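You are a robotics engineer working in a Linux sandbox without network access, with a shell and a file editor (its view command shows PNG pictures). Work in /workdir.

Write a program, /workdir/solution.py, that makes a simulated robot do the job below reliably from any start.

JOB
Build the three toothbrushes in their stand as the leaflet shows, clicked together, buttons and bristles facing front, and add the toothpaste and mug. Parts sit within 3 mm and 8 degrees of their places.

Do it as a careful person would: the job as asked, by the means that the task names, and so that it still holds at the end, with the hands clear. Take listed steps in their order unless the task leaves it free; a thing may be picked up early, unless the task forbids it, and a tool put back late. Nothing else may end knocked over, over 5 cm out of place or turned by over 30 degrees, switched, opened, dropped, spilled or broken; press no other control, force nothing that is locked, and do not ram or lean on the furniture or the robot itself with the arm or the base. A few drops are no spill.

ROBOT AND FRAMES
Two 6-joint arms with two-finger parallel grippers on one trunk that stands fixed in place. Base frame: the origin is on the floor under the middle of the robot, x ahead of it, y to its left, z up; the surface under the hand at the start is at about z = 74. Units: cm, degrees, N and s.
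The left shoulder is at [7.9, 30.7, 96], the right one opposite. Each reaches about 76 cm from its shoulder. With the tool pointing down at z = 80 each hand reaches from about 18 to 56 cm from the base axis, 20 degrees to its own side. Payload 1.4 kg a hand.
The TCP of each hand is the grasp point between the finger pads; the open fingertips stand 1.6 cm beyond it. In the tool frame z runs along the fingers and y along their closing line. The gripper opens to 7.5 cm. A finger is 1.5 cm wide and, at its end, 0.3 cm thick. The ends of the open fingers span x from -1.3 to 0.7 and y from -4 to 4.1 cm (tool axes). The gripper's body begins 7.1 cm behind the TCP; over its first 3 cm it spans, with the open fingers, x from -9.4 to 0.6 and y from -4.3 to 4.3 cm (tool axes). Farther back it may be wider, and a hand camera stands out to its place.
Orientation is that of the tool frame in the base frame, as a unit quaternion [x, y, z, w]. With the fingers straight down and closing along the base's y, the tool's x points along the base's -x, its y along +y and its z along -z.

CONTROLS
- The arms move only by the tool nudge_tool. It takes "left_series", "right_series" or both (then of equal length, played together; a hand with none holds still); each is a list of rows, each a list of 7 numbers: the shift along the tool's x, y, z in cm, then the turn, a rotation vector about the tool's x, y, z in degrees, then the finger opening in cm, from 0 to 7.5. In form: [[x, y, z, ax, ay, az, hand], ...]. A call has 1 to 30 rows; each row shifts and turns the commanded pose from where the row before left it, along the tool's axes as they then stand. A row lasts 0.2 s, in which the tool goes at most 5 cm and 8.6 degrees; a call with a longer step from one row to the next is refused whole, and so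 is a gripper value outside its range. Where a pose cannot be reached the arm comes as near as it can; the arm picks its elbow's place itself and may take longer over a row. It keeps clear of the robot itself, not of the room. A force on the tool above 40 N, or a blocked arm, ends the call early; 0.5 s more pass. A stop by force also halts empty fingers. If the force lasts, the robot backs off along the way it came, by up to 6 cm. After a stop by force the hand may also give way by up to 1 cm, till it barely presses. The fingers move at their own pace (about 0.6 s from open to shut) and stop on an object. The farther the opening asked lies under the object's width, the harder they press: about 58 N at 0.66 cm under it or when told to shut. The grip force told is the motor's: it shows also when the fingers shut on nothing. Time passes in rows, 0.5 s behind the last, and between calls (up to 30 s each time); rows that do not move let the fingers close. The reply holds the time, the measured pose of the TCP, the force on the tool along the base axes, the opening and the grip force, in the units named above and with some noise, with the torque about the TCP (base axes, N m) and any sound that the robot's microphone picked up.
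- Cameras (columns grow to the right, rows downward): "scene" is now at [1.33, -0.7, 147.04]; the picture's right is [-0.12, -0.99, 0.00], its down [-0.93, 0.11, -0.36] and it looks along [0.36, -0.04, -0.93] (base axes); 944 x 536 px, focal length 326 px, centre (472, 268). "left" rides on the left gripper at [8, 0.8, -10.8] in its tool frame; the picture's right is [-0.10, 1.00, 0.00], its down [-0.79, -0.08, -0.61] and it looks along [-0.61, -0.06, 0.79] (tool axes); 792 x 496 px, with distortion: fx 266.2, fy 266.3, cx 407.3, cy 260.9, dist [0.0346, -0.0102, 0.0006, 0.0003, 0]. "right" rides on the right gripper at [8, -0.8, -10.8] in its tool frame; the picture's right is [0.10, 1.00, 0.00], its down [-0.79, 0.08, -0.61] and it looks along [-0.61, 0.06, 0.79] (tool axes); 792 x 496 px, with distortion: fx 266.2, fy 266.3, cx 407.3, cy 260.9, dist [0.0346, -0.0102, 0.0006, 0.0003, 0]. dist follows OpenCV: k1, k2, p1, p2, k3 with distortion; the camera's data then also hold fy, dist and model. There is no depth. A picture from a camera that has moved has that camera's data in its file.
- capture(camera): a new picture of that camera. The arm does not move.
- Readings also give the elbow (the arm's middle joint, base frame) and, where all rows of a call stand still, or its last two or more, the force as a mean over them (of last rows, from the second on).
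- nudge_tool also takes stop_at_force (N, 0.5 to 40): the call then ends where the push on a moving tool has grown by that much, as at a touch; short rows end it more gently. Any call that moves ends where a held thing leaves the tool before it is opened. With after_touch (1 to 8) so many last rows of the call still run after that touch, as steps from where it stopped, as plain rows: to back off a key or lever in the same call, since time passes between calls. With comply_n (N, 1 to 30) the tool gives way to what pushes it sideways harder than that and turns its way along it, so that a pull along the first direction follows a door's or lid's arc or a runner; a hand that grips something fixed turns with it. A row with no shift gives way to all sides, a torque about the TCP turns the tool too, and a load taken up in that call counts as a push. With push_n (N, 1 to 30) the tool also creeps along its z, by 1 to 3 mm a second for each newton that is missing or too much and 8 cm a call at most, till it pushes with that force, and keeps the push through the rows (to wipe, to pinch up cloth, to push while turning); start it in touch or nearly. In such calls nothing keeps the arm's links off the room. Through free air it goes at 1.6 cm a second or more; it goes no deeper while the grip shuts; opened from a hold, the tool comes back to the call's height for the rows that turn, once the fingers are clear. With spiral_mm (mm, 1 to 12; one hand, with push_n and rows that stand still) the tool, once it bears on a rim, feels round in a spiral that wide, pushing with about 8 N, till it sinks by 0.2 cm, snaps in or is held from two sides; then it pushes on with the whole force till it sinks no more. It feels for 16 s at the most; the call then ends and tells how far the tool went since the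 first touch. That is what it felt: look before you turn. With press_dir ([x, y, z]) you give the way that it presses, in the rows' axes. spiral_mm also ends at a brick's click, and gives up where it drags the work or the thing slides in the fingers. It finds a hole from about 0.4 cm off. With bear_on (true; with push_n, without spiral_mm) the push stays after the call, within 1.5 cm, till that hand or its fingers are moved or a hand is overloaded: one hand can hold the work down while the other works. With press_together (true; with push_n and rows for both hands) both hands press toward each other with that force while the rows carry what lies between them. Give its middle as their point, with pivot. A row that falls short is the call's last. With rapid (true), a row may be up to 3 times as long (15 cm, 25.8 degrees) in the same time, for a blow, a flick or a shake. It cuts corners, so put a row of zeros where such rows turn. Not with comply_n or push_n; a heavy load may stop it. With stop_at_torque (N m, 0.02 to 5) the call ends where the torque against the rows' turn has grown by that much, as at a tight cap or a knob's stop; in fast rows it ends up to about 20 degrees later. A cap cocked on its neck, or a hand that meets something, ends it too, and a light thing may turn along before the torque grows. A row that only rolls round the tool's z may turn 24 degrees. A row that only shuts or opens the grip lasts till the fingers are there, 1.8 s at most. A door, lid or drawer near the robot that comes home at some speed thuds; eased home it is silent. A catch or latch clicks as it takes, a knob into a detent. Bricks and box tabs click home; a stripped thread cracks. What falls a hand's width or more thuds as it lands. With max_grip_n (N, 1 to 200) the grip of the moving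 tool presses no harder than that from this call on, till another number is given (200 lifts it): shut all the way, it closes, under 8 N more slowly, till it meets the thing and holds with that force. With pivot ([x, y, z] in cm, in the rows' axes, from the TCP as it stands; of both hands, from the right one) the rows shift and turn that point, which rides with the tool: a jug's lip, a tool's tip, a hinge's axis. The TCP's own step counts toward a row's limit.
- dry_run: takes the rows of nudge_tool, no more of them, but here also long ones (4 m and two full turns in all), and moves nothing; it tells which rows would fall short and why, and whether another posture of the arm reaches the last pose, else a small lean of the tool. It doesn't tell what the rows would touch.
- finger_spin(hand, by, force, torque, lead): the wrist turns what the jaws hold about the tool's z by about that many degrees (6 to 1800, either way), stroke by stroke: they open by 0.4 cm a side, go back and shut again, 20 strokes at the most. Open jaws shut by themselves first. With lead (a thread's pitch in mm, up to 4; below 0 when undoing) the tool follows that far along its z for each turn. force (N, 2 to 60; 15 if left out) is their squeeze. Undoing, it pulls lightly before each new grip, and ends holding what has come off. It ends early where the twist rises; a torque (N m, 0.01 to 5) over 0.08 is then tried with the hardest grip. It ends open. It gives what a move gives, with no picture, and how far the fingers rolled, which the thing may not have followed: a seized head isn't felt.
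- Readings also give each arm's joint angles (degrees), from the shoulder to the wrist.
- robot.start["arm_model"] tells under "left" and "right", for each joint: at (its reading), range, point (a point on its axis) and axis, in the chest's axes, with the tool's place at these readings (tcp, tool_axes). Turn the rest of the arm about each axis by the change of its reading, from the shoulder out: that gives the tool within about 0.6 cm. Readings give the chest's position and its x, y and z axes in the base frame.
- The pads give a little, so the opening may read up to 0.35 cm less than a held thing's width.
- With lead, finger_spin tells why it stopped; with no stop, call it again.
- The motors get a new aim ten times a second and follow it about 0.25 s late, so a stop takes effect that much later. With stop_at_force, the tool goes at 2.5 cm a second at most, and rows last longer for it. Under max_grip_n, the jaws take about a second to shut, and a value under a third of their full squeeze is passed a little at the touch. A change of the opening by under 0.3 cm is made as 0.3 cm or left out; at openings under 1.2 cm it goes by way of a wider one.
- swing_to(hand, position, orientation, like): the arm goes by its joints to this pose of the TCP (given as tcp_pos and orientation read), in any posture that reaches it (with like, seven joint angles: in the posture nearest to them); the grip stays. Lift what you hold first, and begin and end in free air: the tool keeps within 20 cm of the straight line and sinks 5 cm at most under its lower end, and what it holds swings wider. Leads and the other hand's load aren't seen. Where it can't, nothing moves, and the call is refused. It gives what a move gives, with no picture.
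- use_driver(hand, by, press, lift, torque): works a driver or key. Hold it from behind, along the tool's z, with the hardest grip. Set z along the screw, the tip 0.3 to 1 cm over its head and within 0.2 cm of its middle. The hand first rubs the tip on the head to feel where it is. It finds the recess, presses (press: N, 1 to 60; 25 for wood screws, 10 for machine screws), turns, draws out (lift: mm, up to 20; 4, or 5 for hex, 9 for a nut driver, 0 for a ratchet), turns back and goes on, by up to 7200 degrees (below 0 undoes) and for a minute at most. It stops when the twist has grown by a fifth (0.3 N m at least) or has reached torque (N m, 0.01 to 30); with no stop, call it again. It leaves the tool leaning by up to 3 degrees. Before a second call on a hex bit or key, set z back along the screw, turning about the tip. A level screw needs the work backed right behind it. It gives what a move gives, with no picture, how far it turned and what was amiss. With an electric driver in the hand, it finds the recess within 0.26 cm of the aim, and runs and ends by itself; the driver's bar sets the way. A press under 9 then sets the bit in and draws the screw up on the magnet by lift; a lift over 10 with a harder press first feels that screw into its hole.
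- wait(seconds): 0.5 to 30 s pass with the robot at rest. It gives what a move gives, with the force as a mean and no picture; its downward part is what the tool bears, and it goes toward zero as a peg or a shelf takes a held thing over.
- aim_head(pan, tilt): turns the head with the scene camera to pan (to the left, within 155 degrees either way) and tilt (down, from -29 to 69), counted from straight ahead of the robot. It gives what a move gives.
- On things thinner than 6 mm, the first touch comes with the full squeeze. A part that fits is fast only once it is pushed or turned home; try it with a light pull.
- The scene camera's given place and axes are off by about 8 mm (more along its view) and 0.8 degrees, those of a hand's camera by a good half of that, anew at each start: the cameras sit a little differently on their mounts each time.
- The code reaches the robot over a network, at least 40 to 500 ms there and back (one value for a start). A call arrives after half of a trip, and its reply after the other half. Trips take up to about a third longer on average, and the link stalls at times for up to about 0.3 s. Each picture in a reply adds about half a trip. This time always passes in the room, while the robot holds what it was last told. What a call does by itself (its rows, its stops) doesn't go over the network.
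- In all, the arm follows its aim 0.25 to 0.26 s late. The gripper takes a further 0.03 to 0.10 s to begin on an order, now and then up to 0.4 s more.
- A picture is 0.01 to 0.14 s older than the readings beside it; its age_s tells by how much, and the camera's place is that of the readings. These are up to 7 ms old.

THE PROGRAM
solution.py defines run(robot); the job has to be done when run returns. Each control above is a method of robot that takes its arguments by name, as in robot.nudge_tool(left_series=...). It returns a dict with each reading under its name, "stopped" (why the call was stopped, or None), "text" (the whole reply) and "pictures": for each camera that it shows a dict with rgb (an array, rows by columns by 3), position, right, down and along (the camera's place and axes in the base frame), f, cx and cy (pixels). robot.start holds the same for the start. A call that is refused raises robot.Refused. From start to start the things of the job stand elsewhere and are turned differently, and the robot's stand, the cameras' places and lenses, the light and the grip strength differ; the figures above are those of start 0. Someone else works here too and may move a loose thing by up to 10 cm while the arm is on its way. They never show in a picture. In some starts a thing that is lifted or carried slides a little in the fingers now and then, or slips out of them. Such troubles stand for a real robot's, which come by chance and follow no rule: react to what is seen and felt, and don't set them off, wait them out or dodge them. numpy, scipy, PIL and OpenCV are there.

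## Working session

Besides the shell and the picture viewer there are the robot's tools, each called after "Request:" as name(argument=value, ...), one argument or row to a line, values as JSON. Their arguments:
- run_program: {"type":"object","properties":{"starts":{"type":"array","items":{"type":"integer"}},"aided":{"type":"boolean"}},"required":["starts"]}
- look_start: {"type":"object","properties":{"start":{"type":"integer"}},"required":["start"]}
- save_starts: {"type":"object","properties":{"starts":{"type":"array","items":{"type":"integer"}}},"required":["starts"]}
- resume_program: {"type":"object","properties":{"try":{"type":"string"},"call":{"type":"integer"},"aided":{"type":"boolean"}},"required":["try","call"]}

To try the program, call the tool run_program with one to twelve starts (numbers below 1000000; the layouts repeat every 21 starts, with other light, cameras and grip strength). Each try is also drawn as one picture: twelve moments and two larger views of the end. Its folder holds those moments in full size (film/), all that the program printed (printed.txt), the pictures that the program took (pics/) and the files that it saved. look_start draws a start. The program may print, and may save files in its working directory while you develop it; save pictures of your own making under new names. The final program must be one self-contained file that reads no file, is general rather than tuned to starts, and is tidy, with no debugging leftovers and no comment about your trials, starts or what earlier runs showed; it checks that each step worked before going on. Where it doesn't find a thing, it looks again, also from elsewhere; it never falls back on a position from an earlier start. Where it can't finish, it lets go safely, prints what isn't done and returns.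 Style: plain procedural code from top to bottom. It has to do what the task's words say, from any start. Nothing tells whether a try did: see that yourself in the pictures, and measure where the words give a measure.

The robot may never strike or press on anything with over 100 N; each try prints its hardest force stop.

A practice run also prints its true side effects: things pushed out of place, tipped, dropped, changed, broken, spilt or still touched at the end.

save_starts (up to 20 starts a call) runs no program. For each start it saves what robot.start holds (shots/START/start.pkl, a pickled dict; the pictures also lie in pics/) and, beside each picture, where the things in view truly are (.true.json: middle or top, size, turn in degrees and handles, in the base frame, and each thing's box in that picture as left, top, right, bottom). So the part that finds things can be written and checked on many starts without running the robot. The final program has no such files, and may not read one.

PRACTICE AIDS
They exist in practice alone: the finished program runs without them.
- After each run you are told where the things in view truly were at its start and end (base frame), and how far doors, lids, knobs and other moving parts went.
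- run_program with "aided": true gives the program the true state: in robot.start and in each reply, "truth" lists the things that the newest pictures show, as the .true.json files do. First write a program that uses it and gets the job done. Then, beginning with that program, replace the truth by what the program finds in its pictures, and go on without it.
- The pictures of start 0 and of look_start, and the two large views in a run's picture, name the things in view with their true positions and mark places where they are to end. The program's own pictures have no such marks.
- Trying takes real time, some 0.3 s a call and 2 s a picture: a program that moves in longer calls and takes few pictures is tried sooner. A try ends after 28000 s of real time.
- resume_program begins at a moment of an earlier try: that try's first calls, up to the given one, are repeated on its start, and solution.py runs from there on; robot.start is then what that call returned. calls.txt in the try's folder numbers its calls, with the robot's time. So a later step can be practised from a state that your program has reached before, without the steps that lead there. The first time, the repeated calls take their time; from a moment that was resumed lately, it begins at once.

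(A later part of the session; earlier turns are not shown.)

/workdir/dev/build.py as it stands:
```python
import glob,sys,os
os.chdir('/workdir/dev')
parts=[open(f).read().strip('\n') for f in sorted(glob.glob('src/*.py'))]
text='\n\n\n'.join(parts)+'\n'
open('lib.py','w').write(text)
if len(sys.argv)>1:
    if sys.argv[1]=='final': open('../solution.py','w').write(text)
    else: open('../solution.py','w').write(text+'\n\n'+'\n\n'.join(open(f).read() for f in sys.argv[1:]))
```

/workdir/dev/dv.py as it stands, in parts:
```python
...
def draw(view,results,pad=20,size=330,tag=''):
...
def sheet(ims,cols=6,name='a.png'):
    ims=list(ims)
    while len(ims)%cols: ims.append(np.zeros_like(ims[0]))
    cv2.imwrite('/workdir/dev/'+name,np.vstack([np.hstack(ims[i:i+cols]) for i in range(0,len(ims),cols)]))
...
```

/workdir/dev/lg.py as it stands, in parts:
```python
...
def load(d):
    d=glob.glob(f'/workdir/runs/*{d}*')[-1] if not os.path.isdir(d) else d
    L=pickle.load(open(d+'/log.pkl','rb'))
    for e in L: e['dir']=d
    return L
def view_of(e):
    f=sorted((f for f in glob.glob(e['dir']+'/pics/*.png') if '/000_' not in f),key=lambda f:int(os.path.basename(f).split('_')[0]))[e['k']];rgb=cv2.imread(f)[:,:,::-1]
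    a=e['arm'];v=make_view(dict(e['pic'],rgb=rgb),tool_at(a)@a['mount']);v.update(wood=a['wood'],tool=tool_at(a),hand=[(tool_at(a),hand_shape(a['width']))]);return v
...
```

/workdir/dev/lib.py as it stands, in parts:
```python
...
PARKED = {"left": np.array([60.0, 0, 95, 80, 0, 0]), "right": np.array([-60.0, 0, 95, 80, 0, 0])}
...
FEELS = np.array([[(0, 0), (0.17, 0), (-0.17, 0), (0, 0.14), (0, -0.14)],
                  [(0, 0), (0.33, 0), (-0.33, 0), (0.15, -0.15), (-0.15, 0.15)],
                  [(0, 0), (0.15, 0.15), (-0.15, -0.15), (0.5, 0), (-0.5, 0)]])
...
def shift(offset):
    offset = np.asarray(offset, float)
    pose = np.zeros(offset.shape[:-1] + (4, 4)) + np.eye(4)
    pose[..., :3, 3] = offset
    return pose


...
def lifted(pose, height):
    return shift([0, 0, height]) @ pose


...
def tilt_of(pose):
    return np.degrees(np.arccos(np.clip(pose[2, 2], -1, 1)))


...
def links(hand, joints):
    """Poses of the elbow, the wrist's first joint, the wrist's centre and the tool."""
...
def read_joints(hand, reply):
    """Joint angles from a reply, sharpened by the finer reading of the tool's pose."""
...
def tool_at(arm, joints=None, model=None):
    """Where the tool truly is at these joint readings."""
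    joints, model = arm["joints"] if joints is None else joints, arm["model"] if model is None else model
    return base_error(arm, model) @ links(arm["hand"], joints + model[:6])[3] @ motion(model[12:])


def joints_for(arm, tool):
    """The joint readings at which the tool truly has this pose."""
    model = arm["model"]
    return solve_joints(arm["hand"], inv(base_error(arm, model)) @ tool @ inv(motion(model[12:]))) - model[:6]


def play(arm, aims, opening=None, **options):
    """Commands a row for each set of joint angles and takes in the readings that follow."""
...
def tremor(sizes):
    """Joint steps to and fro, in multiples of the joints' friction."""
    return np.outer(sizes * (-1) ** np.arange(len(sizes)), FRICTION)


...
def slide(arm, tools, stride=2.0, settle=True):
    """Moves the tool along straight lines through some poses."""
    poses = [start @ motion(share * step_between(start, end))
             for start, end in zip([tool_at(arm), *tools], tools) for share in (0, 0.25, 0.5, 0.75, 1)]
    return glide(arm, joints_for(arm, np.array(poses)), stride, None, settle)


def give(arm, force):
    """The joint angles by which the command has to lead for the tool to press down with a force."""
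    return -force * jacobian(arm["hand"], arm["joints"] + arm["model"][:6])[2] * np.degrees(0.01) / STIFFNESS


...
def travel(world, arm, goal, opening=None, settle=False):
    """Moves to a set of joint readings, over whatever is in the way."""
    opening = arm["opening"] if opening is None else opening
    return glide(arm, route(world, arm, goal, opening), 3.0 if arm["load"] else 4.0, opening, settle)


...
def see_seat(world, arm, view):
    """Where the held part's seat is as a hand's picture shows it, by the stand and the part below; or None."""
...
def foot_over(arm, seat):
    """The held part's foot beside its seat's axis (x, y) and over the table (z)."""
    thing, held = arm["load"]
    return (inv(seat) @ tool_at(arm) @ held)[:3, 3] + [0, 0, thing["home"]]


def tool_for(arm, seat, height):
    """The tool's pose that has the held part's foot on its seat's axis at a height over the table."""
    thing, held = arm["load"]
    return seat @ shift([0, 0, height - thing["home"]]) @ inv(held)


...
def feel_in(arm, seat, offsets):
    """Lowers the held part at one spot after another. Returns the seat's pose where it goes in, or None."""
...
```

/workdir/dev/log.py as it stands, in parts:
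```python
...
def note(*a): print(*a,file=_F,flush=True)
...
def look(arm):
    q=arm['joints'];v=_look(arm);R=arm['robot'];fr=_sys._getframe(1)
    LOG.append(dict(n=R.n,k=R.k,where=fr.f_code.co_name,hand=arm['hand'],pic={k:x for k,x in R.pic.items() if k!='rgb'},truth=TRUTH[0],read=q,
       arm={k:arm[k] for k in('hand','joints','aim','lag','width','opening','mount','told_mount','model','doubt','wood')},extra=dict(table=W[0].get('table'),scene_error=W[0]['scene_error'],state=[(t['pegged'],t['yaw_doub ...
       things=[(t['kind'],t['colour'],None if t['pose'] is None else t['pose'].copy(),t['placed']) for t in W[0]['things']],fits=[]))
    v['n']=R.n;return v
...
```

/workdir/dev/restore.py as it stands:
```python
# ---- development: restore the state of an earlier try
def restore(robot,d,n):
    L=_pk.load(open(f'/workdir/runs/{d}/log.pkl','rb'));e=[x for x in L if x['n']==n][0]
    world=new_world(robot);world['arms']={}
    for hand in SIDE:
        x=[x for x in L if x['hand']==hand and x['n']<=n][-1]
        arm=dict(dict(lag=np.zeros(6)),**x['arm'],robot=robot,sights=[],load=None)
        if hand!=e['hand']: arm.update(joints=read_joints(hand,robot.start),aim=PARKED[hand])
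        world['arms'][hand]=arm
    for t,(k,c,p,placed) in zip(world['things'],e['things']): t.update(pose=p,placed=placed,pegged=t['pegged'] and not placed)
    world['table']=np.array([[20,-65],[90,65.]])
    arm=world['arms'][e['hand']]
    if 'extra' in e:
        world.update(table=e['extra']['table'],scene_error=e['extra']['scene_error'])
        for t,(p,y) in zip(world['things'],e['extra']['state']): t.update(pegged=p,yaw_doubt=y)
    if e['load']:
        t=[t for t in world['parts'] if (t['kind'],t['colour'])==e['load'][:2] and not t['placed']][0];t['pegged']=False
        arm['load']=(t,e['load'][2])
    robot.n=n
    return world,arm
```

```bash
cd /workdir/runs; cat 018*/notes.txt | cut -c1-900; cat /workdir/dev/lg.py
```

```text
every row is in reach ['stopped', 'text', 'every row is in reach', 'truth', 'pictures']
right hand would fall short: row 1 (row 1: the arm is stretched; short by 52.6 cm and 0.0 degrees; no clear posture reaches the last pose from here)
  seat 1.00 0.89 stand [ 0.06 -0.04  0.04] base [0.01 0.02] foot [ 0.11 -0.19  0.58]
  SINK 94 1.5 aim [ 0.01  0.02 -0.33] from [-0.06 -0.06  1.04] end [-0.08 -0.05 -0.75] 
0 F [-3.0, -4.5, -0.6] foot [-0.04 -0.05  4.83] tilt 0.9 lead [0.28 0.05 0.18]
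5 F [2.5, 3.4, 4.5] foot [-0.13 -0.25  4.68] tilt 0.5 lead [-1.12 -1.39 -3.6 ]
10 F [-0.2, -2.6, 8.0] foot [-0.09 -0.43  4.32] tilt 0.9 lead [-2.75 -2.97 -6.88]
15 F [0.7, 1.6, 16.0] foot [-0.03 -0.49  4.07] tilt 0.8 lead [-4.52 -4.61 -9.96]
   # 99 TEXT ['stopped in row 3 (right hand): the arm was blocked; the commanded pose is now the measured one'] stopped in row 3 (right hand): the arm was blocked; the commanded pose is now the measured one
18 F [-0.5, -1.1, -0.5] foot [-0.21  0.29  5.01] tilt 1.4 lead [0. 0. 0.]
rest F [-0.9, -0.6, 1.2] foot [-0.16  0.08  4.84] tilt 0.9 lead [0.15 0.04 0.17]
push F [-6.0, -5.2, 13.5] foot [-0.24  0.5   4.43] tilt 3.7 lead [ 0.04 -0.26  0.63]
p_force: 0.0
left_joint angles: [-60.4, 0.6, 0.0, 94.3, 79.7, 90.2, -0.4]
left_elbow: [7.08, 32.0, 122.39]
right_tcp_pos: [48.54, 15.95, 85.78]
right_orientation: [0.006, 0.886, 0.04, 0.462]
right_wrist_force: [-6.0, -5.2, 13.5]
right_mean force: [-6.03, -4.77, 10.9]
right_still pressing with: 15
right_torque: [-0.38, 0.39, -0.03]
right_grip_width: 2.35
right_grip_force: 51.0
right_joint angles: [54.9, 60.0, 0.0, 55.1, 22.4, 129.2, 39.8]
right_elbow: [20.3, -9.68, 109.19]
right joints allow a turn about the tool's z of: [70.0, -160.0]
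chest position: [-0.01, -0.01, 96.01]
chest axes: [[1.0, 0.0, 0.0004], [0.0, 1.0, 0.0002], [-0.0004, -0.0002, 1.0]]
head pan, tilt: [0.1, 54.9]
stops so far: 1
wait F [-6.7, -4.6, 13.3] foot [-0.26  0.55  4.42] tilt 4.1 lead [ 0.04 -0.29  0.64]
[('tooth', [49.5, 0.7, 75.4], 74.0, 0, -88.0), ('motor', [49.6, 14.6, 84.1], 78.8, 3, -89.0), ('motor', [54.6, -44.8, 80.0], 74.8, 0, -103.0), ('motor', [57.6, -32.1, 80.0], 74.8, 0, -103.0)]
push F [4.1, -3.7, 8.3] foot [-1.86  6.22 -1.94] tilt 12.6 lead [-4.78 -1.41  6.98]
3.16
left_grip_force: 0.0
left_joint angles: [-60.4, 0.6, 0.0, 94.3, 79.7, 90.2, -0.4]
left_elbow: [7.08, 32.0, 122.39]
right_tcp_pos: [53.36, 17.1, 79.43]
right_orientation: [0.08, 0.848, 0.076, 0.519]
right_wrist_force: [4.1, -3.7, 8.3]
right_mean force: [-7.65, -8.44, 17.79]
right_still pressing with: 30
right_torque: [-0.11, 0.08, 0.03]
right_grip_width: 2.32
right_grip_force: 50.8
right_joint angles: [52.8, 73.6, 0.0, 49.1, 5.3, 133.1, 41.7]
right_elbow: [22.49, -8.19, 103.51]
right joints allow a turn about the tool's z of: [70.0, -60.0]
chest position: [0.02, -0.0, 96.01]
chest axes: [[1.0, 0.0, 0.0], [0.0, 1.0, 0.0001], [0.0, -0.0001, 1.0]]
head pan, tilt: [0.1, 54.9]
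stops so far: 1
wait F [2.4, -7.1, 12.7] foot [-2.24  6.28 -2.12] tilt 12.3 lead [-4.85 -1.81  7.15]
[('tooth', [49.4, 0.7, 75.4], 74.0, 0, -87.0), ('motor', [55.4, 15.5, 76.9], 73.1, 117, -98.0), ('motor', [54.6, -44.8, 80.0], 74.8, 0, -103.0), ('motor', [57.6, -32.1, 80.0], 74.8, 0, -103.0)]
real 195 cpu 1
from dv import *
import os
def load(d):
    d=glob.glob(f'/workdir/runs/*{d}*')[-1] if not os.path.isdir(d) else d
    L=pickle.load(open(d+'/log.pkl','rb'))
    for e in L: e['dir']=d
    return L
def view_of(e):
    f=sorted((f for f in glob.glob(e['dir']+'/pics/*.png') if '/000_' not in f),key=lambda f:int(os.path.basename(f).split('_')[0]))[e['k']];rgb=cv2.imread(f)[:,:,::-1]
    a=e['arm'];v=make_view(dict(e['pic'],rgb=rgb),tool_at(a)@a['mount']);v.update(wood=a['wood'],tool=tool_at(a),hand=[(tool_at(a),hand_shape(a['width']))]);return v
def show(es,cols=6,size=330,pick=lambda e:e['fits'],pad=15):
    sheet([draw(view_of(e),pick(e),pad,size,f"{e['n']} {e['where']} "+' '.join(f"{f['share']:.2f}" for f in pick(e))) for e in es],cols)
```

```bash
cd /workdir/dev; grep -l swing_to *.py ../runs/*/calls.txt 2>/dev/null | head; cat > x5.py <<'EOF'
CASE=('017_start47',91);FINAL=False
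def _run(robot):
    world,arm=restore(robot,*CASE);thing=arm['load'][0]
    v=look(arm);seat=see_seat(world,arm,v)
    found=feel_in(arm,seat,FEELS[0]);start=arm['aim']
    def tell(tag,r):
        T=tool_at(arm);note(tag,'t',r['t'],'F',r['right_wrist_force'],'foot',foot_over(arm,seat),'tilt',round(tilt_of(T@arm['load'][1]),1),'lag',arm['aim']-arm['joints'])
    home=joints_for(arm,tool_for(arm,found,thing['home']))+arm['lag']
    note('lag',arm['lag'],'give',give(arm,30),'home',home)
    for f in (18,21,24,27,30,33,36,39,42):
        up=np.linspace(5,f,2+int(f/4))
        r=play(arm,[home+give(arm,x) for x in [*up,f,*up[::-1][1:]]]);tell(f,r)
        if r['stopped']: break
    r=play(arm,[arm['aim']]*3);tell('rest',r)
    play(arm,[arm['aim']]*3,4.2);arm['load2']=arm['load']
    slide(arm,[lifted(tool_at(arm),1.5)@shift([0,0,-5])]);note('settled lag',arm['aim']-arm['joints'])
    look(arm);note([(k['name'][:5],k['centre'],k['foot_top_z'][0],k['tilt'],k['yaw']) for k in TRUTH[0] or [] if k['name'] in ('motor unit','toothbrush stand')])
    slide(arm,[lifted(tool_at(arm),8)]);note('settled lag',arm['aim']-arm['joints'])
    for k in range(2):
        q=arm['joints']+[0,-2*k,0,0,0,0];P=links('right',q)[3]
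        r=robot.swing_to(hand='right',position=P[:3,3].tolist(),orientation=Rotation.from_matrix(P[:3,:3]).as_quat().tolist(),like=robot.last['right_joint angles'])
        arm.update(joints=read_joints('right',r),aim=q);note('swing',r['t'],arm['aim']-arm['joints'],r['text'][:200])
        r=play(arm,arm['aim']+tremor(np.linspace(3,0,9)));note('settled lag',r['t'],arm['aim']-arm['joints'])
    arm['lag']=arm['aim']-arm['joints'];arm['load']=None
    travel(world,arm,PARKED['right'],settle=True);note('parked lag',arm['aim']-arm['joints'])
EOF
python3 build.py log.py hooks.py restore.py x5.py
```

```text
(no output)
```

Request:
resume_program(
  try="017_start47",
  call=91,
  aided=true,
)

```text
start 47: the program ran to its end; ended at 284 s after 18 calls; force stops 0; side effects: none; picture: runs/019_start47/film.png
truly, at the start (base frame, cm): toothbrush stand middle [49.5, 0.7, 75.4], turned -88.0 degrees; battery sleeve middle [60.0, -1.1, 76.4], turned -179.0 degrees; toothbrush battery middle [30.5, -10.9, 76.5], turned 177.0 degrees; battery sleeve middle [36.1, 27.2, 76.4], turned 102.0 degrees; toothbrush battery middle [41.9, 8.4, 76.5], turned 19.0 degrees; battery sleeve middle [41.5, 12.9, 76.4], turned 28.0 degrees; toothbrush battery middle [52.8, 36.1, 76.5], turned 44.0 degrees; toothpaste tube middle [70.9, 22.1, 80.3], turned -45.0 degrees; tooth mug middle [43.7, 27.0, 78.2], turned 41.0 degrees; motor unit middle [56.3, -38.4, 80.0], turned -103.0 degrees; brush head middle [47.8, -43.1, 78.5], turned -103.0 degrees; motor unit middle [54.8, -44.7, 80.0], turned -103.0 degrees; brush head middle [50.7, -30.4, 78.5], turned -103.0 degrees; motor unit middle [57.8, -32.1, 80.0], turned -103.0 degrees; brush head middle [49.3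, -36.8, 78.5], turned -103.0 degrees; peg board middle [52.9, -37.6, 75.3], turned -103.0 degrees
truly, at the end (base frame, cm): toothbrush stand middle [49.5, 0.7, 75.4], turned -88.0 degrees; battery sleeve middle [49.4, 14.2, 77.2], turned -162.0 degrees; battery sleeve middle [36.1, 27.2, 76.4], turned 102.0 degrees; toothbrush battery middle [41.9, 8.4, 76.5], turned 19.0 degrees; battery sleeve middle [41.5, 12.9, 76.4], turned 28.0 degrees; toothbrush battery middle [52.8, 36.1, 76.5], turned 44.0 degrees; toothpaste tube middle [70.9, 22.1, 80.3], turned -45.0 degrees; tooth mug middle [43.7, 27.0, 78.2], turned 41.0 degrees; motor unit middle [49.4, 14.2, 84.0], turned -89.0 degrees; brush head middle [47.6, -43.1, 78.5], turned -103.0 degrees; motor unit middle [54.6, -44.8, 80.0], turned -103.0 degrees; brush head middle [50.6, -30.4, 78.5], turned -103.0 degrees; motor unit middle [57.6, -32.1, 80.0], turned -103.0 degrees; brush head middle [49.1, -36.8, 78.5], turned -103.0 degrees
```

```bash
cd /workdir/runs; cat 019*/notes.txt | cut -c1-500
```

```text
  seat 1.00 0.86 stand [ 0.04 -0.03  0.01] base [0.01 0.02] foot [ 0.12 -0.2   0.58]
  SINK 94 1.5 aim [ 0.01  0.02 -0.34] from [0.02 0.15 1.35] end [-0.15  0.1  -0.76] 
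lag [-0.14 -0.08  0.27 -0.67 -0.01  0.07] give [-0.   13.33  8.12 18.29 10.35  0.12] home [ 53.77  58.76  54.91  24.98 -35.8  -41.74]
18 t 244.8 F [1.2, 2.8, 4.6] foot [0.   0.04 4.68] tilt 0.3 lag [-0.02  2.11  1.33  2.95  1.62 -0.25]
21 t 248.4 F [0.1, -0.3, 5.8] foot [0.03 0.07 4.69] tilt 0.7 lag [-0.11  2.45  0.47  3.78  2.02 -0.1 ]
24 t 252.7 F [2.2, 3.4, 5.2] foot [0.04 0.1  4.72] tilt 0.7 lag [-0.14  2.18  1.08  3.29  2.23 -0.04]
   # 98 TEXT ['heard: snap', 'stopped in row 11 (right hand): the arm was blocked; the commanded pose is now the measured one'] stopped in row 11 (right hand): the arm was blocked; the commanded pose is now the measured one
27 t 255.5 F [-3.8, -4.2, 0.3] foot [-0.03 -0.    4.72] tilt 1.3 lag [0. 0. 0. 0. 0. 0.]
rest t 257.0 F [-2.1, -2.4, 2.5] foot [-0.05 -0.    4.67] tilt 1.0 lag [ 0.08 -0.39  0.84 -0.7  -0.33 -0.16]
settled lag [ 0.34 -1.96  1.01 -1.43 -2.44 -0.14]
[('tooth', [49.5, 0.7, 75.4], 74.0, 0, -88.0), ('motor', [49.4, 14.2, 84.0], 78.8, 0, -89.0), ('motor', [54.6, -44.8, 80.0], 74.8, 0, -103.0), ('motor', [57.6, -32.1, 80.0], 74.8, 0, -103.0)]
settled lag [ 0.59 -2.15  2.13 -1.82 -2.52 -0.44]
swing 268.5 [-0.02  0.04  0.08 -0.05 -0.02  0.  ] t: 268.5
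left_tcp_pos: [18.3, 51.86, 101.97]
left_orientation: [-0.5, 0.865, 0.025, 0.04]
left_wrist_force: [0.1, -0.8, -0.6]
left_torque: [-0.04, -0.02, -0.02]
left_grip_width: 3.16
left_grip_force: 
settled lag 271.1 [ 0.06  0.22 -0.79  0.34 -0.02  0.01]
swing 272.2 [-0.05 -0.74  0.47 -0.39  0.1   0.03] t: 272.2
left_tcp_pos: [18.3, 51.86, 101.97]
left_orientation: [-0.5, 0.865, 0.025, 0.04]
left_wrist_force: [-0.4, -0.6, 0.4]
left_torque: [0.01, 0.0, 0.01]
left_grip_width: 3.16
left_grip_force: 0.0

settled lag 274.9 [ 0.06 -0.02 -0.42  0.1   0.03 -0.12]
parked lag [ 0.04  0.2  -0.38  0.22 -0.05 -0.15]
real 46 cpu 1
```

```bash
cd /workdir/dev; cat > x5.py <<'EOF'
CASE=('017_start47',91);FINAL=False
def _run(robot):
    world,arm=restore(robot,*CASE);thing=arm['load'][0]
    v=look(arm);seat=see_seat(world,arm,v)
    found=feel_in(arm,seat,FEELS[0]);start=arm['aim']
    def tell(tag,r):
        T=tool_at(arm);note(tag,'t',r['t'],'F',r['right_wrist_force'],'foot',foot_over(arm,seat),'tilt',round(tilt_of(T@arm['load'][1]),1),'lag',arm['aim']-arm['joints'])
    home=joints_for(arm,tool_for(arm,found,thing['home']))+arm['lag']
    for prof in ([5,10,15,20,25,30,25,20,15,10,5],[5,10,15,20,25,30,25,20,15,10,5],[5,10,15,20,25,30,35,30,25,20,15,10,5],[5,10,15,20,25,30,35,40,35,30,25,20,15,10,5],
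       [5,10,15,20]+[20]*10+[15,10,5],[5,10,15,20,24]+[24]*10+[20,15,10,5],[5,10,15]+[15]*10+[10,5],[5,10,15,17,19,21,23,25,27,29,31,33,35,37,39,41,43,38,33,28,23,18,13,8,5]):
        r=play(arm,[home+give(arm,x) for x in prof]);tell(max(prof),r)
    for prof in ([5,18,30,18,5],[5,20,35,35,20,5],[5,18,31,42,42,31,18,5]):
        r=play(arm,[home+give(arm,x) for x in prof],rapid=True);tell(max(prof),r)
    look(arm);note([(k['name'][:5],k['centre'],k['foot_top_z'][0],k['tilt'],k['yaw']) for k in TRUTH[0] or [] if k['name'] in ('motor unit','toothbrush stand')])
EOF
python3 build.py log.py hooks.py restore.py x5.py
```

```text
(no output)
```

Request:
resume_program(
  try="017_start47",
  call=91,
  aided=true,
)

```text
start 47: the program ran to its end; ended at 270 s after 15 calls; force stops 0; side effects: tooth teal motor is still touched; picture: runs/020_start47/film.png
truly, at the start (base frame, cm): toothbrush stand middle [49.5, 0.7, 75.4], turned -88.0 degrees; battery sleeve middle [60.0, -1.1, 76.4], turned -179.0 degrees; toothbrush battery middle [30.5, -10.9, 76.5], turned 177.0 degrees; battery sleeve middle [36.1, 27.2, 76.4], turned 102.0 degrees; toothbrush battery middle [41.9, 8.4, 76.5], turned 19.0 degrees; battery sleeve middle [41.5, 12.9, 76.4], turned 28.0 degrees; toothbrush battery middle [52.8, 36.1, 76.5], turned 44.0 degrees; toothpaste tube middle [70.9, 22.1, 80.3], turned -45.0 degrees; tooth mug middle [43.7, 27.0, 78.2], turned 41.0 degrees; motor unit middle [56.3, -38.4, 80.0], turned -103.0 degrees; brush head middle [47.8, -43.1, 78.5], turned -103.0 degrees; motor unit middle [54.8, -44.7, 80.0], turned -103.0 degrees; brush head middle [50.7, -30.4, 78.5], turned -103.0 degrees; motor unit middle [57.8, -32.1,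 80.0], turned -103.0 degrees; brush head middle [49.3, -36.8, 78.5], turned -103.0 degrees; peg board middle [52.9, -37.6, 75.3], turned -103.0 degrees
truly, at the end (base frame, cm): toothbrush stand middle [49.5, 0.7, 75.4], turned -88.0 degrees; battery sleeve middle [49.6, 14.3, 77.2], turned -161.0 degrees; battery sleeve middle [36.1, 27.2, 76.4], turned 102.0 degrees; toothbrush battery middle [41.9, 8.4, 76.5], turned 19.0 degrees; battery sleeve middle [41.5, 12.9, 76.4], turned 28.0 degrees; toothbrush battery middle [52.8, 36.1, 76.5], turned 44.0 degrees; toothpaste tube middle [70.9, 22.1, 80.3], turned -45.0 degrees; tooth mug middle [43.7, 27.0, 78.2], turned 41.0 degrees; motor unit middle [49.8, 14.4, 84.0], turned -88.0 degrees; brush head middle [47.6, -43.1, 78.5], turned -103.0 degrees; motor unit middle [54.6, -44.8, 80.0], turned -103.0 degrees; brush head middle [50.6, -30.4, 78.5], turned -103.0 degrees; motor unit middle [57.6, -32.1, 80.0], turned -103.0 degrees; brush head middle [49.1, -36.8, 78.5], turned -103.0 degrees; cell block middle [36.0, 12.0, 74.9], turned -90.0 degrees; leaflet middle [78.6, -13.3, 87.3], turned -105.0 degrees
```

```bash
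cd /workdir/runs; cat 020*/notes.txt | cut -c1-220
```

```text
  seat 1.00 0.86 stand [ 0.04 -0.03  0.01] base [0.01 0.02] foot [ 0.12 -0.2   0.58]
  SINK 94 1.5 aim [ 0.01  0.02 -0.34] from [-0.02  0.03  0.85] end [-0.12 -0.05 -0.7 ] 
   # 95 TEXT ['heard: snap', 'stopped in row 8 (right hand): the arm was blocked; the commanded pose is now the measured one'] stopped in row 8 (right hand): the arm was blocked; the commanded pose is now the measured on
30 t 243.4 F [-1.7, -3.8, -1.9] foot [-0.05 -0.1   4.69] tilt 0.6 lag [0. 0. 0. 0. 0. 0.]
   # 96 TEXT ['stopped in row 8 (right hand): the arm was blocked; the commanded pose is now the measured one'] stopped in row 8 (right hand): the arm was blocked; the commanded pose is now the measured one
30 t 245.7 F [-2.7, -4.8, -0.3] foot [-0.09 -0.07  4.68] tilt 1.1 lag [0. 0. 0. 0. 0. 0.]
   # 97 TEXT ['stopped in row 8 (right hand): the arm was blocked; the commanded pose is now the measured one'] stopped in row 8 (right hand): the arm was blocked; the commanded pose is now the measured one
35 t 248.1 F [-7.1, -9.1, 8.0] foot [-0.31 -0.07  4.5 ] tilt 1.2 lag [0. 0. 0. 0. 0. 0.]
   # 98 TEXT ['stopped in row 8 (right hand): the arm was blocked; the commanded pose is now the measured one'] stopped in row 8 (right hand): the arm was blocked; the commanded pose is now the measured one
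40 t 250.3 F [-5.1, -5.4, 6.4] foot [-0.23  0.04  4.54] tilt 1.5 lag [0. 0. 0. 0. 0. 0.]
20 t 254.8 F [1.6, 2.6, 7.5] foot [-0.24  0.01  4.45] tilt 0.9 lag [0.03 1.5  1.66 3.23 0.92 0.07]
   # 100 TEXT ['stopped in row 8 (right hand): the arm was blocked; the commanded pose is now the measured one'] stopped in row 8 (right hand): the arm was blocked; the commanded pose is now the measured one
24 t 257.1 F [-2.7, -5.3, -1.1] foot [-0.12 -0.07  4.69] tilt 0.8 lag [0. 0. 0. 0. 0. 0.]
15 t 261.0 F [1.4, 2.0, 6.3] foot [-0.35 -0.17  4.49] tilt 0.5 lag [-0.36  0.43  4.01  1.13  1.4  -0.22]
   # 102 TEXT ['stopped in row 11 (right hand): the arm was blocked; the commanded pose is now the measured one'] stopped in row 11 (right hand): the arm was blocked; the commanded pose is now the measured one
43 t 263.9 F [-2.5, -5.6, -1.4] foot [-0.21 -0.09  4.68] tilt 1.1 lag [0. 0. 0. 0. 0. 0.]
30 t 265.9 F [0.7, -0.9, 7.0] foot [-0.31 -0.24  4.36] tilt 0.8 lag [-0.18  2.    0.43  4.03  0.81 -0.23]
   # 104 TEXT ['stopped in row 5 (right hand): the arm was blocked; the commanded pose is now the measured one'] stopped in row 5 (right hand): the arm was blocked; the commanded pose is now the measured one
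35 t 267.7 F [-1.6, -5.9, 0.3] foot [-0.32 -0.03  4.71] tilt 1.5 lag [0. 0. 0. 0. 0. 0.]
   # 105 TEXT ['stopped in row 5 (right hand): the arm was blocked; the commanded pose is now the measured one'] stopped in row 5 (right hand): the arm was blocked; the commanded pose is now the measured one
42 t 269.5 F [-10.4, -10.6, 9.7] foot [-0.32  0.02  4.03] tilt 2.1 lag [0. 0. 0. 0. 0. 0.]
[('tooth', [49.5, 0.7, 75.4], 74.0, 0, -88.0), ('motor', [49.8, 14.4, 84.0], 78.8, 2, -88.0), ('motor', [54.6, -44.8, 80.0], 74.8, 0, -103.0), ('motor', [57.6, -32.1, 80.0], 74.8, 0, -103.0)]
real 46 cpu 1
```

```bash
cd /workdir/dev; cat dv.py t33.py; for f in t34.py t35.py t36.py; do echo "## $f"; cat $f; done; grep -l "shape.pkl" *.py
```

```text
import pickle,glob,json,sys,time
from lib import *
np.set_printoptions(precision=2,suppress=True,linewidth=220)
def draw(view,results,pad=20,size=330,tag=''):
    px=np.concatenate([r['line']['pixels'] for r in results if 'line' in r]) if any('line' in r for r in results) else np.array([[300,200],[500,300]])
    c=(px.min(0)+px.max(0))/2;half=(px.max(0)-px.min(0)).max()/2+pad;k=size/2/half
    g=(np.stack(np.meshgrid(np.arange(size),np.arange(size)),-1)-size/2)/k+c
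    im=np.ascontiguousarray(cv2.remap(view['rgb'],g.astype(np.float32),None,cv2.INTER_CUBIC).clip(0,255).astype(np.uint8)[:,:,::-1])
    for r in results:
        if 'line' not in r: continue
        for u,f in zip(r['line']['pixels'],r['found']): cv2.circle(im,tuple((((u-c)*k+size/2)*16).astype(int)),12,(0,255,0) if f else (0,0,255),-1,cv2.LINE_AA,4)
    cv2.putText(im,tag,(3,13),0,.45,(255,255,0),1);return im
def sheet(ims,cols=6,name='a.png'):
    ims=list(ims)
    while len(ims)%cols: ims.append(np.zeros_like(ims[0]))
    cv2.imwrite('/workdir/dev/'+name,np.vstack([np.hstack(ims[i:i+cols]) for i in range(0,len(ims),cols)]))
KIND={'battery sleeve':'sleeve','toothbrush battery':'battery','motor unit':'motor','brush head':'head','toothpaste tube':'tube','tooth mug':'mug','peg board':'board','cell block':'block','toothbrush stand':'stand'}
def tpose(t): return upright([*t['centre'][:2],t['foot_top_z'][0]],t['yaw'])
import sys,importlib
from lg import *
import lib
NAMES={'sleeve':'battery sleeve','battery':'toothbrush battery','motor':'motor unit','head':'brush head','tube':'toothpaste tube','mug':'tooth mug'}
def world_of(e):
    w=new_world(None)
    for t,(k,c,p,placed) in zip(w['things'],e['things']): t.update(pose=p,placed=placed,pegged=t['pegged'] and not placed and p is not None and p[2,3]>74.4)
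    w['table']=np.array([[20,-65],[90,65.]]);return w
def picks(d):
    L=load(d);out=[]
    for i,e in enumerate(L):
        if e['where']=='take' and e['load'] and i+1<len(L) and L[i+1]['where']=='line_up':
            j=i
            while L[j-1]['where']=='take' and not L[j-1]['load'] and (j==i or L[j]['n']-L[j-1]['n']==2): j-=1
            k=i+1
            while k+1<len(L) and L[k+1]['where']=='line_up' and k<i+2: k+=1
            out.append((L[j:i],e,L[i+1:k+1]))
    return out
def err(w,e,kind,p,tool):
    T=e['truth'];s=[t for t in T if t['name']=='toothbrush stand'];c=[t for t in T if t['name']==NAMES[kind]]
    if not s or not c: return None
    TS=upright([*s[0]['centre'][:2],74],s[0]['yaw']);p=TS@inv(w['stand']['pose'])@p
    mid=carry(p,[[0,-0.23*(kind=='head'),SIZES[kind][2]/2]])[0];t=min(c,key=lambda t:norm(t['centre']-mid))
    F=upright([0,0,0],yaw_of(tool@FINGERS_DOWN))[:3,:3].T;d=F@(t['centre']-mid)
    return np.r_[d[:2],t['foot_top_z'][0]-p[2,3]+0.01,wrap(t['yaw']-yaw_of(p),TURN_PERIOD[kind]) if kind in TURN_PERIOD else 0]
if __name__=='__main__':
  R={}
  for d in sys.argv[2:] or ('014_start44','014_start46','013_start24','013_start39'):
    for sees,lift,lines in picks(d):
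        kind,col=lift['load'][:2]
        if sys.argv[1]!='all' and kind not in sys.argv[1]: continue
        w=world_of(sees[0]);grip=carry(tool_at(sees[-1]['arm']),[[0,0,0]])[0]
        t=min((t for t in w['parts'] if (t['kind'],t['colour'])==(kind,col) and t['pose'] is not None),key=lambda t:norm(t['pose'][:2,3]-grip[:2]))
        oks=[];p0=t['pose']
        for i,e in enumerate([sees[0],sees[-1]]):
            v=view_of(e)
            if t['pegged'] and (i==0 or hasattr(lib,'NEW')): see_board(w,v)
            oks.append(int(see_part(w,v,t,(2.0,0.6)[i])))
        held=inv(v['tool'])@t['pose'];held=shift([0,-carry(held,[[0,0,t['grip']]])[0,1],0])@held
        arm=dict(lift['arm'],load=(t,held));h=see_load(arm,view_of(lift));arm['load']=(t,h)
        e=lines[0];arm.update(e['arm']);v=view_of(e);w['stand']['pose']=e['things'][0][2]
        h=see_load(arm,v,as_blockers(o for o in w['parts'] if o['placed']));arm['load']=(t,h);E=[]
        for e in lines:
            arm.update(e['arm']);v=view_of(e)
            if see_seat(w,arm,v) is not None:
                x=err(w,e,kind,v['tool']@h,v['tool'])
                if x is not None: E.append(x)
        if E:
            E=np.mean(E,0);R.setdefault(kind,[]).append(E)
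            if sys.argv[1]!='all' or abs(E[:3]).max()>0.2 or abs(E[3])>3.5 or 0 in oks: print(d,lift['n'],kind,col,lift['hand'],'pitch %.0f'%np.degrees(np.arcsin(-v['tool'][2,0])),oks,E)
  for k,E in R.items(): print(k,len(E),'mean',np.mean(E,0),'rms',np.sqrt(np.mean(np.square(E),0)))
## t34.py
from lg import *
L=load('017_start44');e=L[0]
print([(k,None if p is None else (p[:3,3],round(yaw_of(p)))) for k,c,p,_ in e['things'][:4]],e['arm']['joints'],tool_at(e['arm'])[:3,3])
im=view_of(e)['rgb'].astype(np.uint8)[:,:,::-1]
M=load('017_start45');N=load('017_start47')
es=[x for x in M if x['n']>99 and x['n']<134 and x['where'] in('take','line_up')]+[x for x in N if x['n']>99 and x['n']<141 and x['where'] in('take','line_up')]
print([(x['n'],x['where']) for x in es])
ims=[draw(view_of(x),[max([f for f in x['fits'] if f['by']=='<genexpr>'],key=lambda f:f['share'])],25,300,str(x['n'])) for x in es if x['where']=='take']
ims+=[draw(view_of(x),[f for f in x['fits'] if f['by']=='see_seat'],25,300,str(x['n'])+' %.2f'%x['fits'][-1]['share']) for x in es if x['where']=='line_up']
ims.append(cv2.resize(im,(300,300)))
sheet(ims,6)
## t35.py
from lg import *
for d in ('017_start45','017_start47'):
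    for e in load(d):
        if 60<e['n']<118 and e['where']!='_sk':
            a=e['arm'];print(e['n'],e['where'],a['hand'],a['joints'],'lag',a['lag'],'now',a['aim']-a['joints'],'z',round(tool_at(a)[2,3],1))
e=load('017_start45')[-1];print([t for t in e['truth'] if t['name'] in('brush head','motor unit')][:2])
## t36.py
from lg import *
for d,ns in (('017_start45',(60,62,64,70,91,102,113)),('017_start47',(91,102,115))):
    for e in load(d):
        if e['n'] in ns:
            a=e['arm'];A=links(a['hand'],a['aim'])[3];Q=links(a['hand'],a['joints'])[3];D=Q@inv(A)
            rv=Rotation.from_matrix(D[:3,:3]).as_rotvec(degrees=True)
            print(e['n'],a['hand'],'tcp',A[:3,3],'dpos',Q[:3,3]-A[:3,3],'rot',rv,'D t',D[:3,3])
ba.py
```

```bash
cd /workdir/runs; for s in 45 46 47; do sed -n '/== head/,$p' 017_start$s/notes.txt | cut -c1-250; done
```

```text
== head.t right turn 90 pitch 44 cost 1.8  call 99
  board 0.90 [-0.04  0.21  0.29]
  see 102 True 0.92 [-0.11 -0.1   0.23  0.11] |true [-0.43  0.13 -0.25] z74.8 t0 y-1
  see 104 True 0.87 [ 0.07  0.01 -0.1   0.91] |true [-0.44  0.21 -0.15] z74.8 t0 y-2
  see 106 True 0.91 [ 0.02 -0.    0.02  0.6 ] |true [-0.43  0.22 -0.17] z74.8 t0 y-2
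  load 109 w 1.08 0.98 0.98 foot [-0.01  0.02  0.02] rot [ 0.01  0.07 -0.  ] |true [-0.44  0.07 -0.18] z76.9 t1 y-0
  load 113 w 1.05 0.96 0.96 foot [-0.   -0.03  0.02] rot [-0.35 -0.04  0.01] |true [ 0.03  0.05 -0.25] z88.6 t3 y0
  seat 1.00 0.75 stand [ 0.13 -0.01 -0.01] base [0.05 0.04] foot [-1.61 -0.1  -0.4 ]
  load 115 w 1.05 0.89 0.93 foot [-0.01 -0.01  0.  ] rot [-0.35  0.01 -0.  ] |true [ 0.38 -0.19 -0.21] z89.9 t0 y-0
  seat 1.00 0.83 stand [-0.06  0.3  -0.1 ] base [0.09 0.02] foot [0.25 0.17 0.94]
  SINK 118 1.5 aim [ 0.11 -0.11 -0.18] from [ 0.12 -0.22  0.63] end [0.23 0.05 0.18] [('motor', [45.8, 11.1, 84.0], 78.8, 0, -82.0), ('brush', [46.0, 11.2, 93.0], 89.2, 2, -84.0)]
  SINK 121 1.5 aim [ 0.28 -0.11 -0.18] from [ 0.24 -0.23  0.67] end [ 0.37 -0.13  0.2 ] [('motor', [45.8, 11.0, 84.0], 78.8, 0, -82.0), ('brush', [46.1, 11.1, 93.0], 89.2, 1, -84.0)]
  SINK 124 1.5 aim [-0.06 -0.11 -0.18] from [-0.18 -0.04  1.08] end [ 0.3  -0.2   0.28] [('motor', [45.7, 11.2, 84.0], 78.8, 1, -82.0), ('brush', [45.9, 11.1, 93.0], 89.2, 1, -84.0)]
  SINK 127 1.5 aim [ 0.11  0.03 -0.18] from [ 0.2  -0.08  1.02] end [0.38 0.14 0.18] [('motor', [45.8, 11.1, 84.0], 78.8, 0, -82.0), ('brush', [46.0, 11.4, 93.0], 89.2, 1, -84.0)]
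  SINK 130 1.5 aim [ 0.11 -0.25 -0.18] from [ 0.2  -0.12  1.21] end [ 0.29 -0.16  0.18] [('motor', [45.8, 11.2, 84.0], 78.8, 1, -82.0), ('brush', [46.0, 11.1, 93.0], 89.2, 1, -84.0)]
  load 132 w 1.05 0.98 0.98 foot [-0.    0.02  0.  ] rot [ 0.55 -0.04  0.01] |true [ 0.21  0.29 -0.19] z90.6 t1 y-1
  seat 0.98 0.00 None
  load 134 w 1.05 1.00 1.00 foot [-0.01  0.   -0.01] rot [ 0.15  0.04 -0.  ] |true [ 0.16  0.09 -0.23] z75.9 t1 y-1
  SINK 136 short [0.1  0.1  0.43]
  END placed False
== head.t left turn 90 pitch 20 cost 0.5  call 138
  see 141 True 0.96 [-0.29  0.04  0.05  0.07] |true [ 0.44 -0.12 -0.1 ] z74.0 t0 y-1
  see 143 True 0.89 [-0.07 -0.05 -0.02 -0.85] |true [ 0.5  -0.12 -0.08] z74.0 t0 y-1
  see 145 True 0.87 [ 0.01 -0.1   0.03  0.42] |true [ 0.56 -0.04 -0.11] z74.0 t0 y-1
  load 148 w 1.08 1.00 1.00 foot [0.   0.04 0.01] rot [ 1.01  0.   -0.01] |true [ 0.4   0.01 -0.08] z76.2 t0 y0
  load 151 w 1.08 0.98 0.98 foot [-0.   -0.02  0.  ] rot [-0.54 -0.   -0.  ] |true [ 0.11  0.01 -0.13] z90.9 t1 y-1
  seat 0.99 0.79 stand [-0.09 -0.04 -0.05] base [0.06 0.06] foot [0.3  0.75 1.82]
  load 153 w 1.08 0.89 0.92 foot [-0. -0. -0.] rot [ 0.06 -0.05 -0.  ] |true [ 0.06 -0.01 -0.04] z89.8 t0 y-0
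  seat 0.99 0.81 stand [-0.04 -0.05 -0.03] base [0.08 0.05] foot [ 0.02 -0.1   0.76]
  SINK 156 1.5 aim [ 0.1   0.06 -0.28] from [ 0.16 -0.05  0.79] end [0.2  0.03 0.05] [('motor', [45.8, 11.0, 84.0], 78.8, 1, -82.0), ('brush', [45.8, 11.2, 93.0], 89.2, 1, -83.0)]
  SINK 159 1.5 aim [ 0.27  0.06 -0.28] from [0.24 0.08 0.75] end [0.34 0.04 0.12] [('motor', [45.8, 11.1, 84.0], 78.8, 1, -81.0), ('brush', [45.9, 11.1, 93.0], 89.2, 1, -84.0)]
  SINK 162 1.5 aim [-0.07  0.06 -0.28] from [-0.06  0.05  0.95] end [-0.14  0.24 -0.54] [('motor', [45.7, 11.2, 84.0], 78.8, 1, -82.0), ('brush', [45.4, 11.2, 92.3], 88.6, 0, -83.0)]
   # 163 TEXT ['heard: snap'] None
  PRESS True calls 2 foot [-0.   -0.07 13.49]
  END placed True
real 323 cpu 12
== head.t right turn 90 pitch 20 cost 6.2 relay [ 44. -48.] call 92
  board 0.99 [-0.2   0.16  0.19]
  see 94 True 0.97 [-0.13 -0.03  0.18 -0.04] |true [-0.    0.07 -0.2 ] z74.8 t0 y-0
  see 96 True 0.89 [ 0.03 -0.11  0.04  0.43] |true [ 0.1   0.12 -0.24] z74.8 t0 y-1
  see 98 True 0.89 [-0.03  0.01 -0.01  0.21] |true [ 0.09  0.08 -0.23] z74.8 t0 y-1
  load 101 w 1.16 1.00 1.00 foot [ 0.04 -0.02  0.07] rot [ 0.07 -0.09 -0.  ] |true [ 0.06  0.19 -0.19] z76.9 t0 y-1
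  load 105 w 1.16 1.00 1.00 foot [-0.    0.01  0.01] rot [ 0.   -0.01 -0.  ] |true [ 0.48  0.14 -0.2 ] z75.8 t0 y-1
  SINK 107 short [ 0.17 -0.16  0.42]
  END placed False
== head.t right turn -90 pitch 20 cost 0.6  call 109
  see 112 True 0.92 [-0.05  0.03  0.18 -1.44] |true [ 0.43  0.26 -0.23] z74.0 t0 y1
  see 114 True 0.80 [ 0.05 -0.05 -0.1  -0.57] |true [ 0.44  0.2  -0.13] z74.0 t0 y2
  load 117 w 1.16 1.00 1.00 foot [-0.01  0.02 -0.03] rot [ 0.18 -0.03 -0.  ] |true [ 0.41  0.16 -0.18] z76.0 t1 y2
  load 120 w 1.16 1.00 1.00 foot [ 0.01 -0.04  0.04] rot [-0.22  0.02 -0.  ] |true [ 0.16 -0.01 -0.05] z91.3 t0 y1
  seat 1.00 0.82 stand [0.14 0.01 0.03] base [0.11 0.02] foot [0.14 0.07 2.16]
  load 122 w 1.16 0.80 0.87 foot [-0.02  0.01 -0.  ] rot [ 0.84 -0.   -0.  ] |true [ 0.33  0.09 -0.05] z90.0 t0 y1
  seat 1.00 0.63 stand [ 0.01 -0.05 -0.03] base [0.15 0.02] foot [-0.12  0.07  0.78]
  SINK 125 1.5 aim [ 0.14  0.03 -0.28] from [0.03 0.02 0.86] end [-0.12 -0.03 -0.51] [('motor', [46.7, -16.0, 84.0], 78.8, 1, 92.0), ('brush', [46.9, -16.0, 92.4], 88.6, 1, 91.0)]
   # 127 TEXT ['heard: snap'] None
  PRESS True calls 3 foot [-0.1  -0.08 13.31]
  END placed True
real 258 cpu 12
== head.t right turn 90 pitch 54 cost 3.4  call 99
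  board 0.79 [-0.32  0.35 -0.33]
  see 102 True 0.85 [-0.11 -0.13  0.12  0.18] |true [-0.3   0.36 -0.14] z74.8 t0 y0
  see 104 True 0.83 [-0.04  0.11 -0.06  0.25] |true [-0.42  0.32 -0.08] z74.8 t0 y-0
  see 106 True 0.86 [0.01 0.15 0.03 0.11] |true [-0.56  0.37 -0.11] z74.8 t0 y-0
  see 108 True 0.84 [-0.02 -0.17 -0.    0.13] |true [-0.4   0.3  -0.11] z74.8 t0 y-0
  load 111 w 1.11 1.00 1.00 foot [-0.   -0.    0.02] rot [-0.05  0.02  0.  ] |true [-0.34  0.37 -0.19] z76.7 t1 y-0
  load 115 w 1.11 1.00 0.98 foot [-0.01  0.02  0.  ] rot [ 0.24 -0.   -0.01] |true [-0.26 -0.03 -0.19] z88.6 t4 y-0
  seat 1.00 0.87 stand [0.15 0.02 0.11] base [-0.09  0.05] foot [-1.11  0.13 -0.58]
  load 117 w 1.11 0.97 0.98 foot [-0.  0.  0.] rot [ 0.14 -0.05 -0.  ] |true [-0.08  0.1  -0.19] z90.1 t0 y0
  seat 0.98 0.00 None
  load 119 w 1.11 0.94 0.97 foot [ 0. -0. -0.] rot [-0.1  -0.08  0.  ] |true [ 0.03 -0.27 -0.03] z76.4 t1 y-0
  SINK 121 short [0.02 0.05 0.23]
  END placed False
== head.t left turn 90 pitch 20 cost 1.6  call 123
  see 127 True 0.96 [-0.13 -0.21  0.1  -0.38] |true [ 0.28 -0.2  -0.15] z74.0 t0 y0
  see 129 True 0.90 [0.07 0.01 0.07 0.31] |true [ 0.23 -0.16 -0.22] z74.0 t0 y-0
  see 131 True 0.89 [-0.11 -0.1   0.02  0.44] |true [ 0.39 -0.12 -0.24] z74.0 t0 y-0
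  load 134 w 1.13 1.00 1.00 foot [ 0.01  0.02 -0.01] rot [ 0.04 -0.04  0.  ] |true [ 0.32 -0.11 -0.17] z75.9 t0 y-1
  load 137 w 1.11 1.00 1.00 foot [ 0.01 -0.    0.01] rot [ 0.06 -0.06 -0.  ] |true [ 0.25 -0.06 -0.18] z91.3 t1 y-1
  seat 0.99 0.82 stand [-0.11 -0.02 -0.04] base [-0.04  0.04] foot [-0.02  0.43  2.37]
  load 139 w 1.11 0.96 0.96 foot [ 0.   -0.   -0.01] rot [-0.06 -0.05  0.  ] |true [ 0.06 -0.08 -0.2 ] z89.6 t1 y-1
  seat 0.99 0.83 stand [0.03 0.02 0.01] base [-0.02  0.04] foot [-0.01 -0.01  0.68]
  SINK 142 1.5 aim [-0.04  0.03 -0.3 ] from [-0.1  -0.16  0.83] end [0.19 0.1  0.2 ] [('motor', [49.5, 14.2, 84.0], 78.8, 0, -88.0), ('brush', [49.8, 14.2, 93.0], 89.2, 0, -89.0)]
  SINK 145 1.5 aim [ 0.13  0.03 -0.3 ] from [0.26 0.23 0.88] end [ 0.35 -0.12  0.21] [('motor', [49.6, 14.1, 84.0], 78.8, 1, -88.0), ('brush', [49.9, 14.0, 93.0], 89.2, 0, -89.0)]
  SINK 148 1.5 aim [-0.21  0.03 -0.3 ] from [-0.18  0.04  0.72] end [-0.31  0.06 -0.44] [('motor', [49.5, 14.2, 84.0], 78.8, 0, -88.0), ('brush', [49.4, 14.2, 92.3], 88.5, 1, -89.0)]
   # 151 TEXT ['heard: snap'] None
  PRESS True calls 4 foot [-0.01  0.1  13.5 ]
  END placed True
real 303 cpu 12
```

```bash
cd /workdir/dev; cat > t37.py <<'EOF'
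from lg import *
ims=[]
for d,ns in (('017_start45',(102,106,141,145)),('017_start46',(94,98,112,114)),('017_start47',(102,108,127,131))):
    for x in load(d):
        if x['n'] in ns:
            ims.append(draw(view_of(x),[max([f for f in x['fits'] if f['by']=='<genexpr>'],key=lambda f:f['share'])],14,470,d[-2:]+' '+str(x['n'])))
sheet(ims,4)
EOF
python3 t37.py
```

```text
(no output)
```

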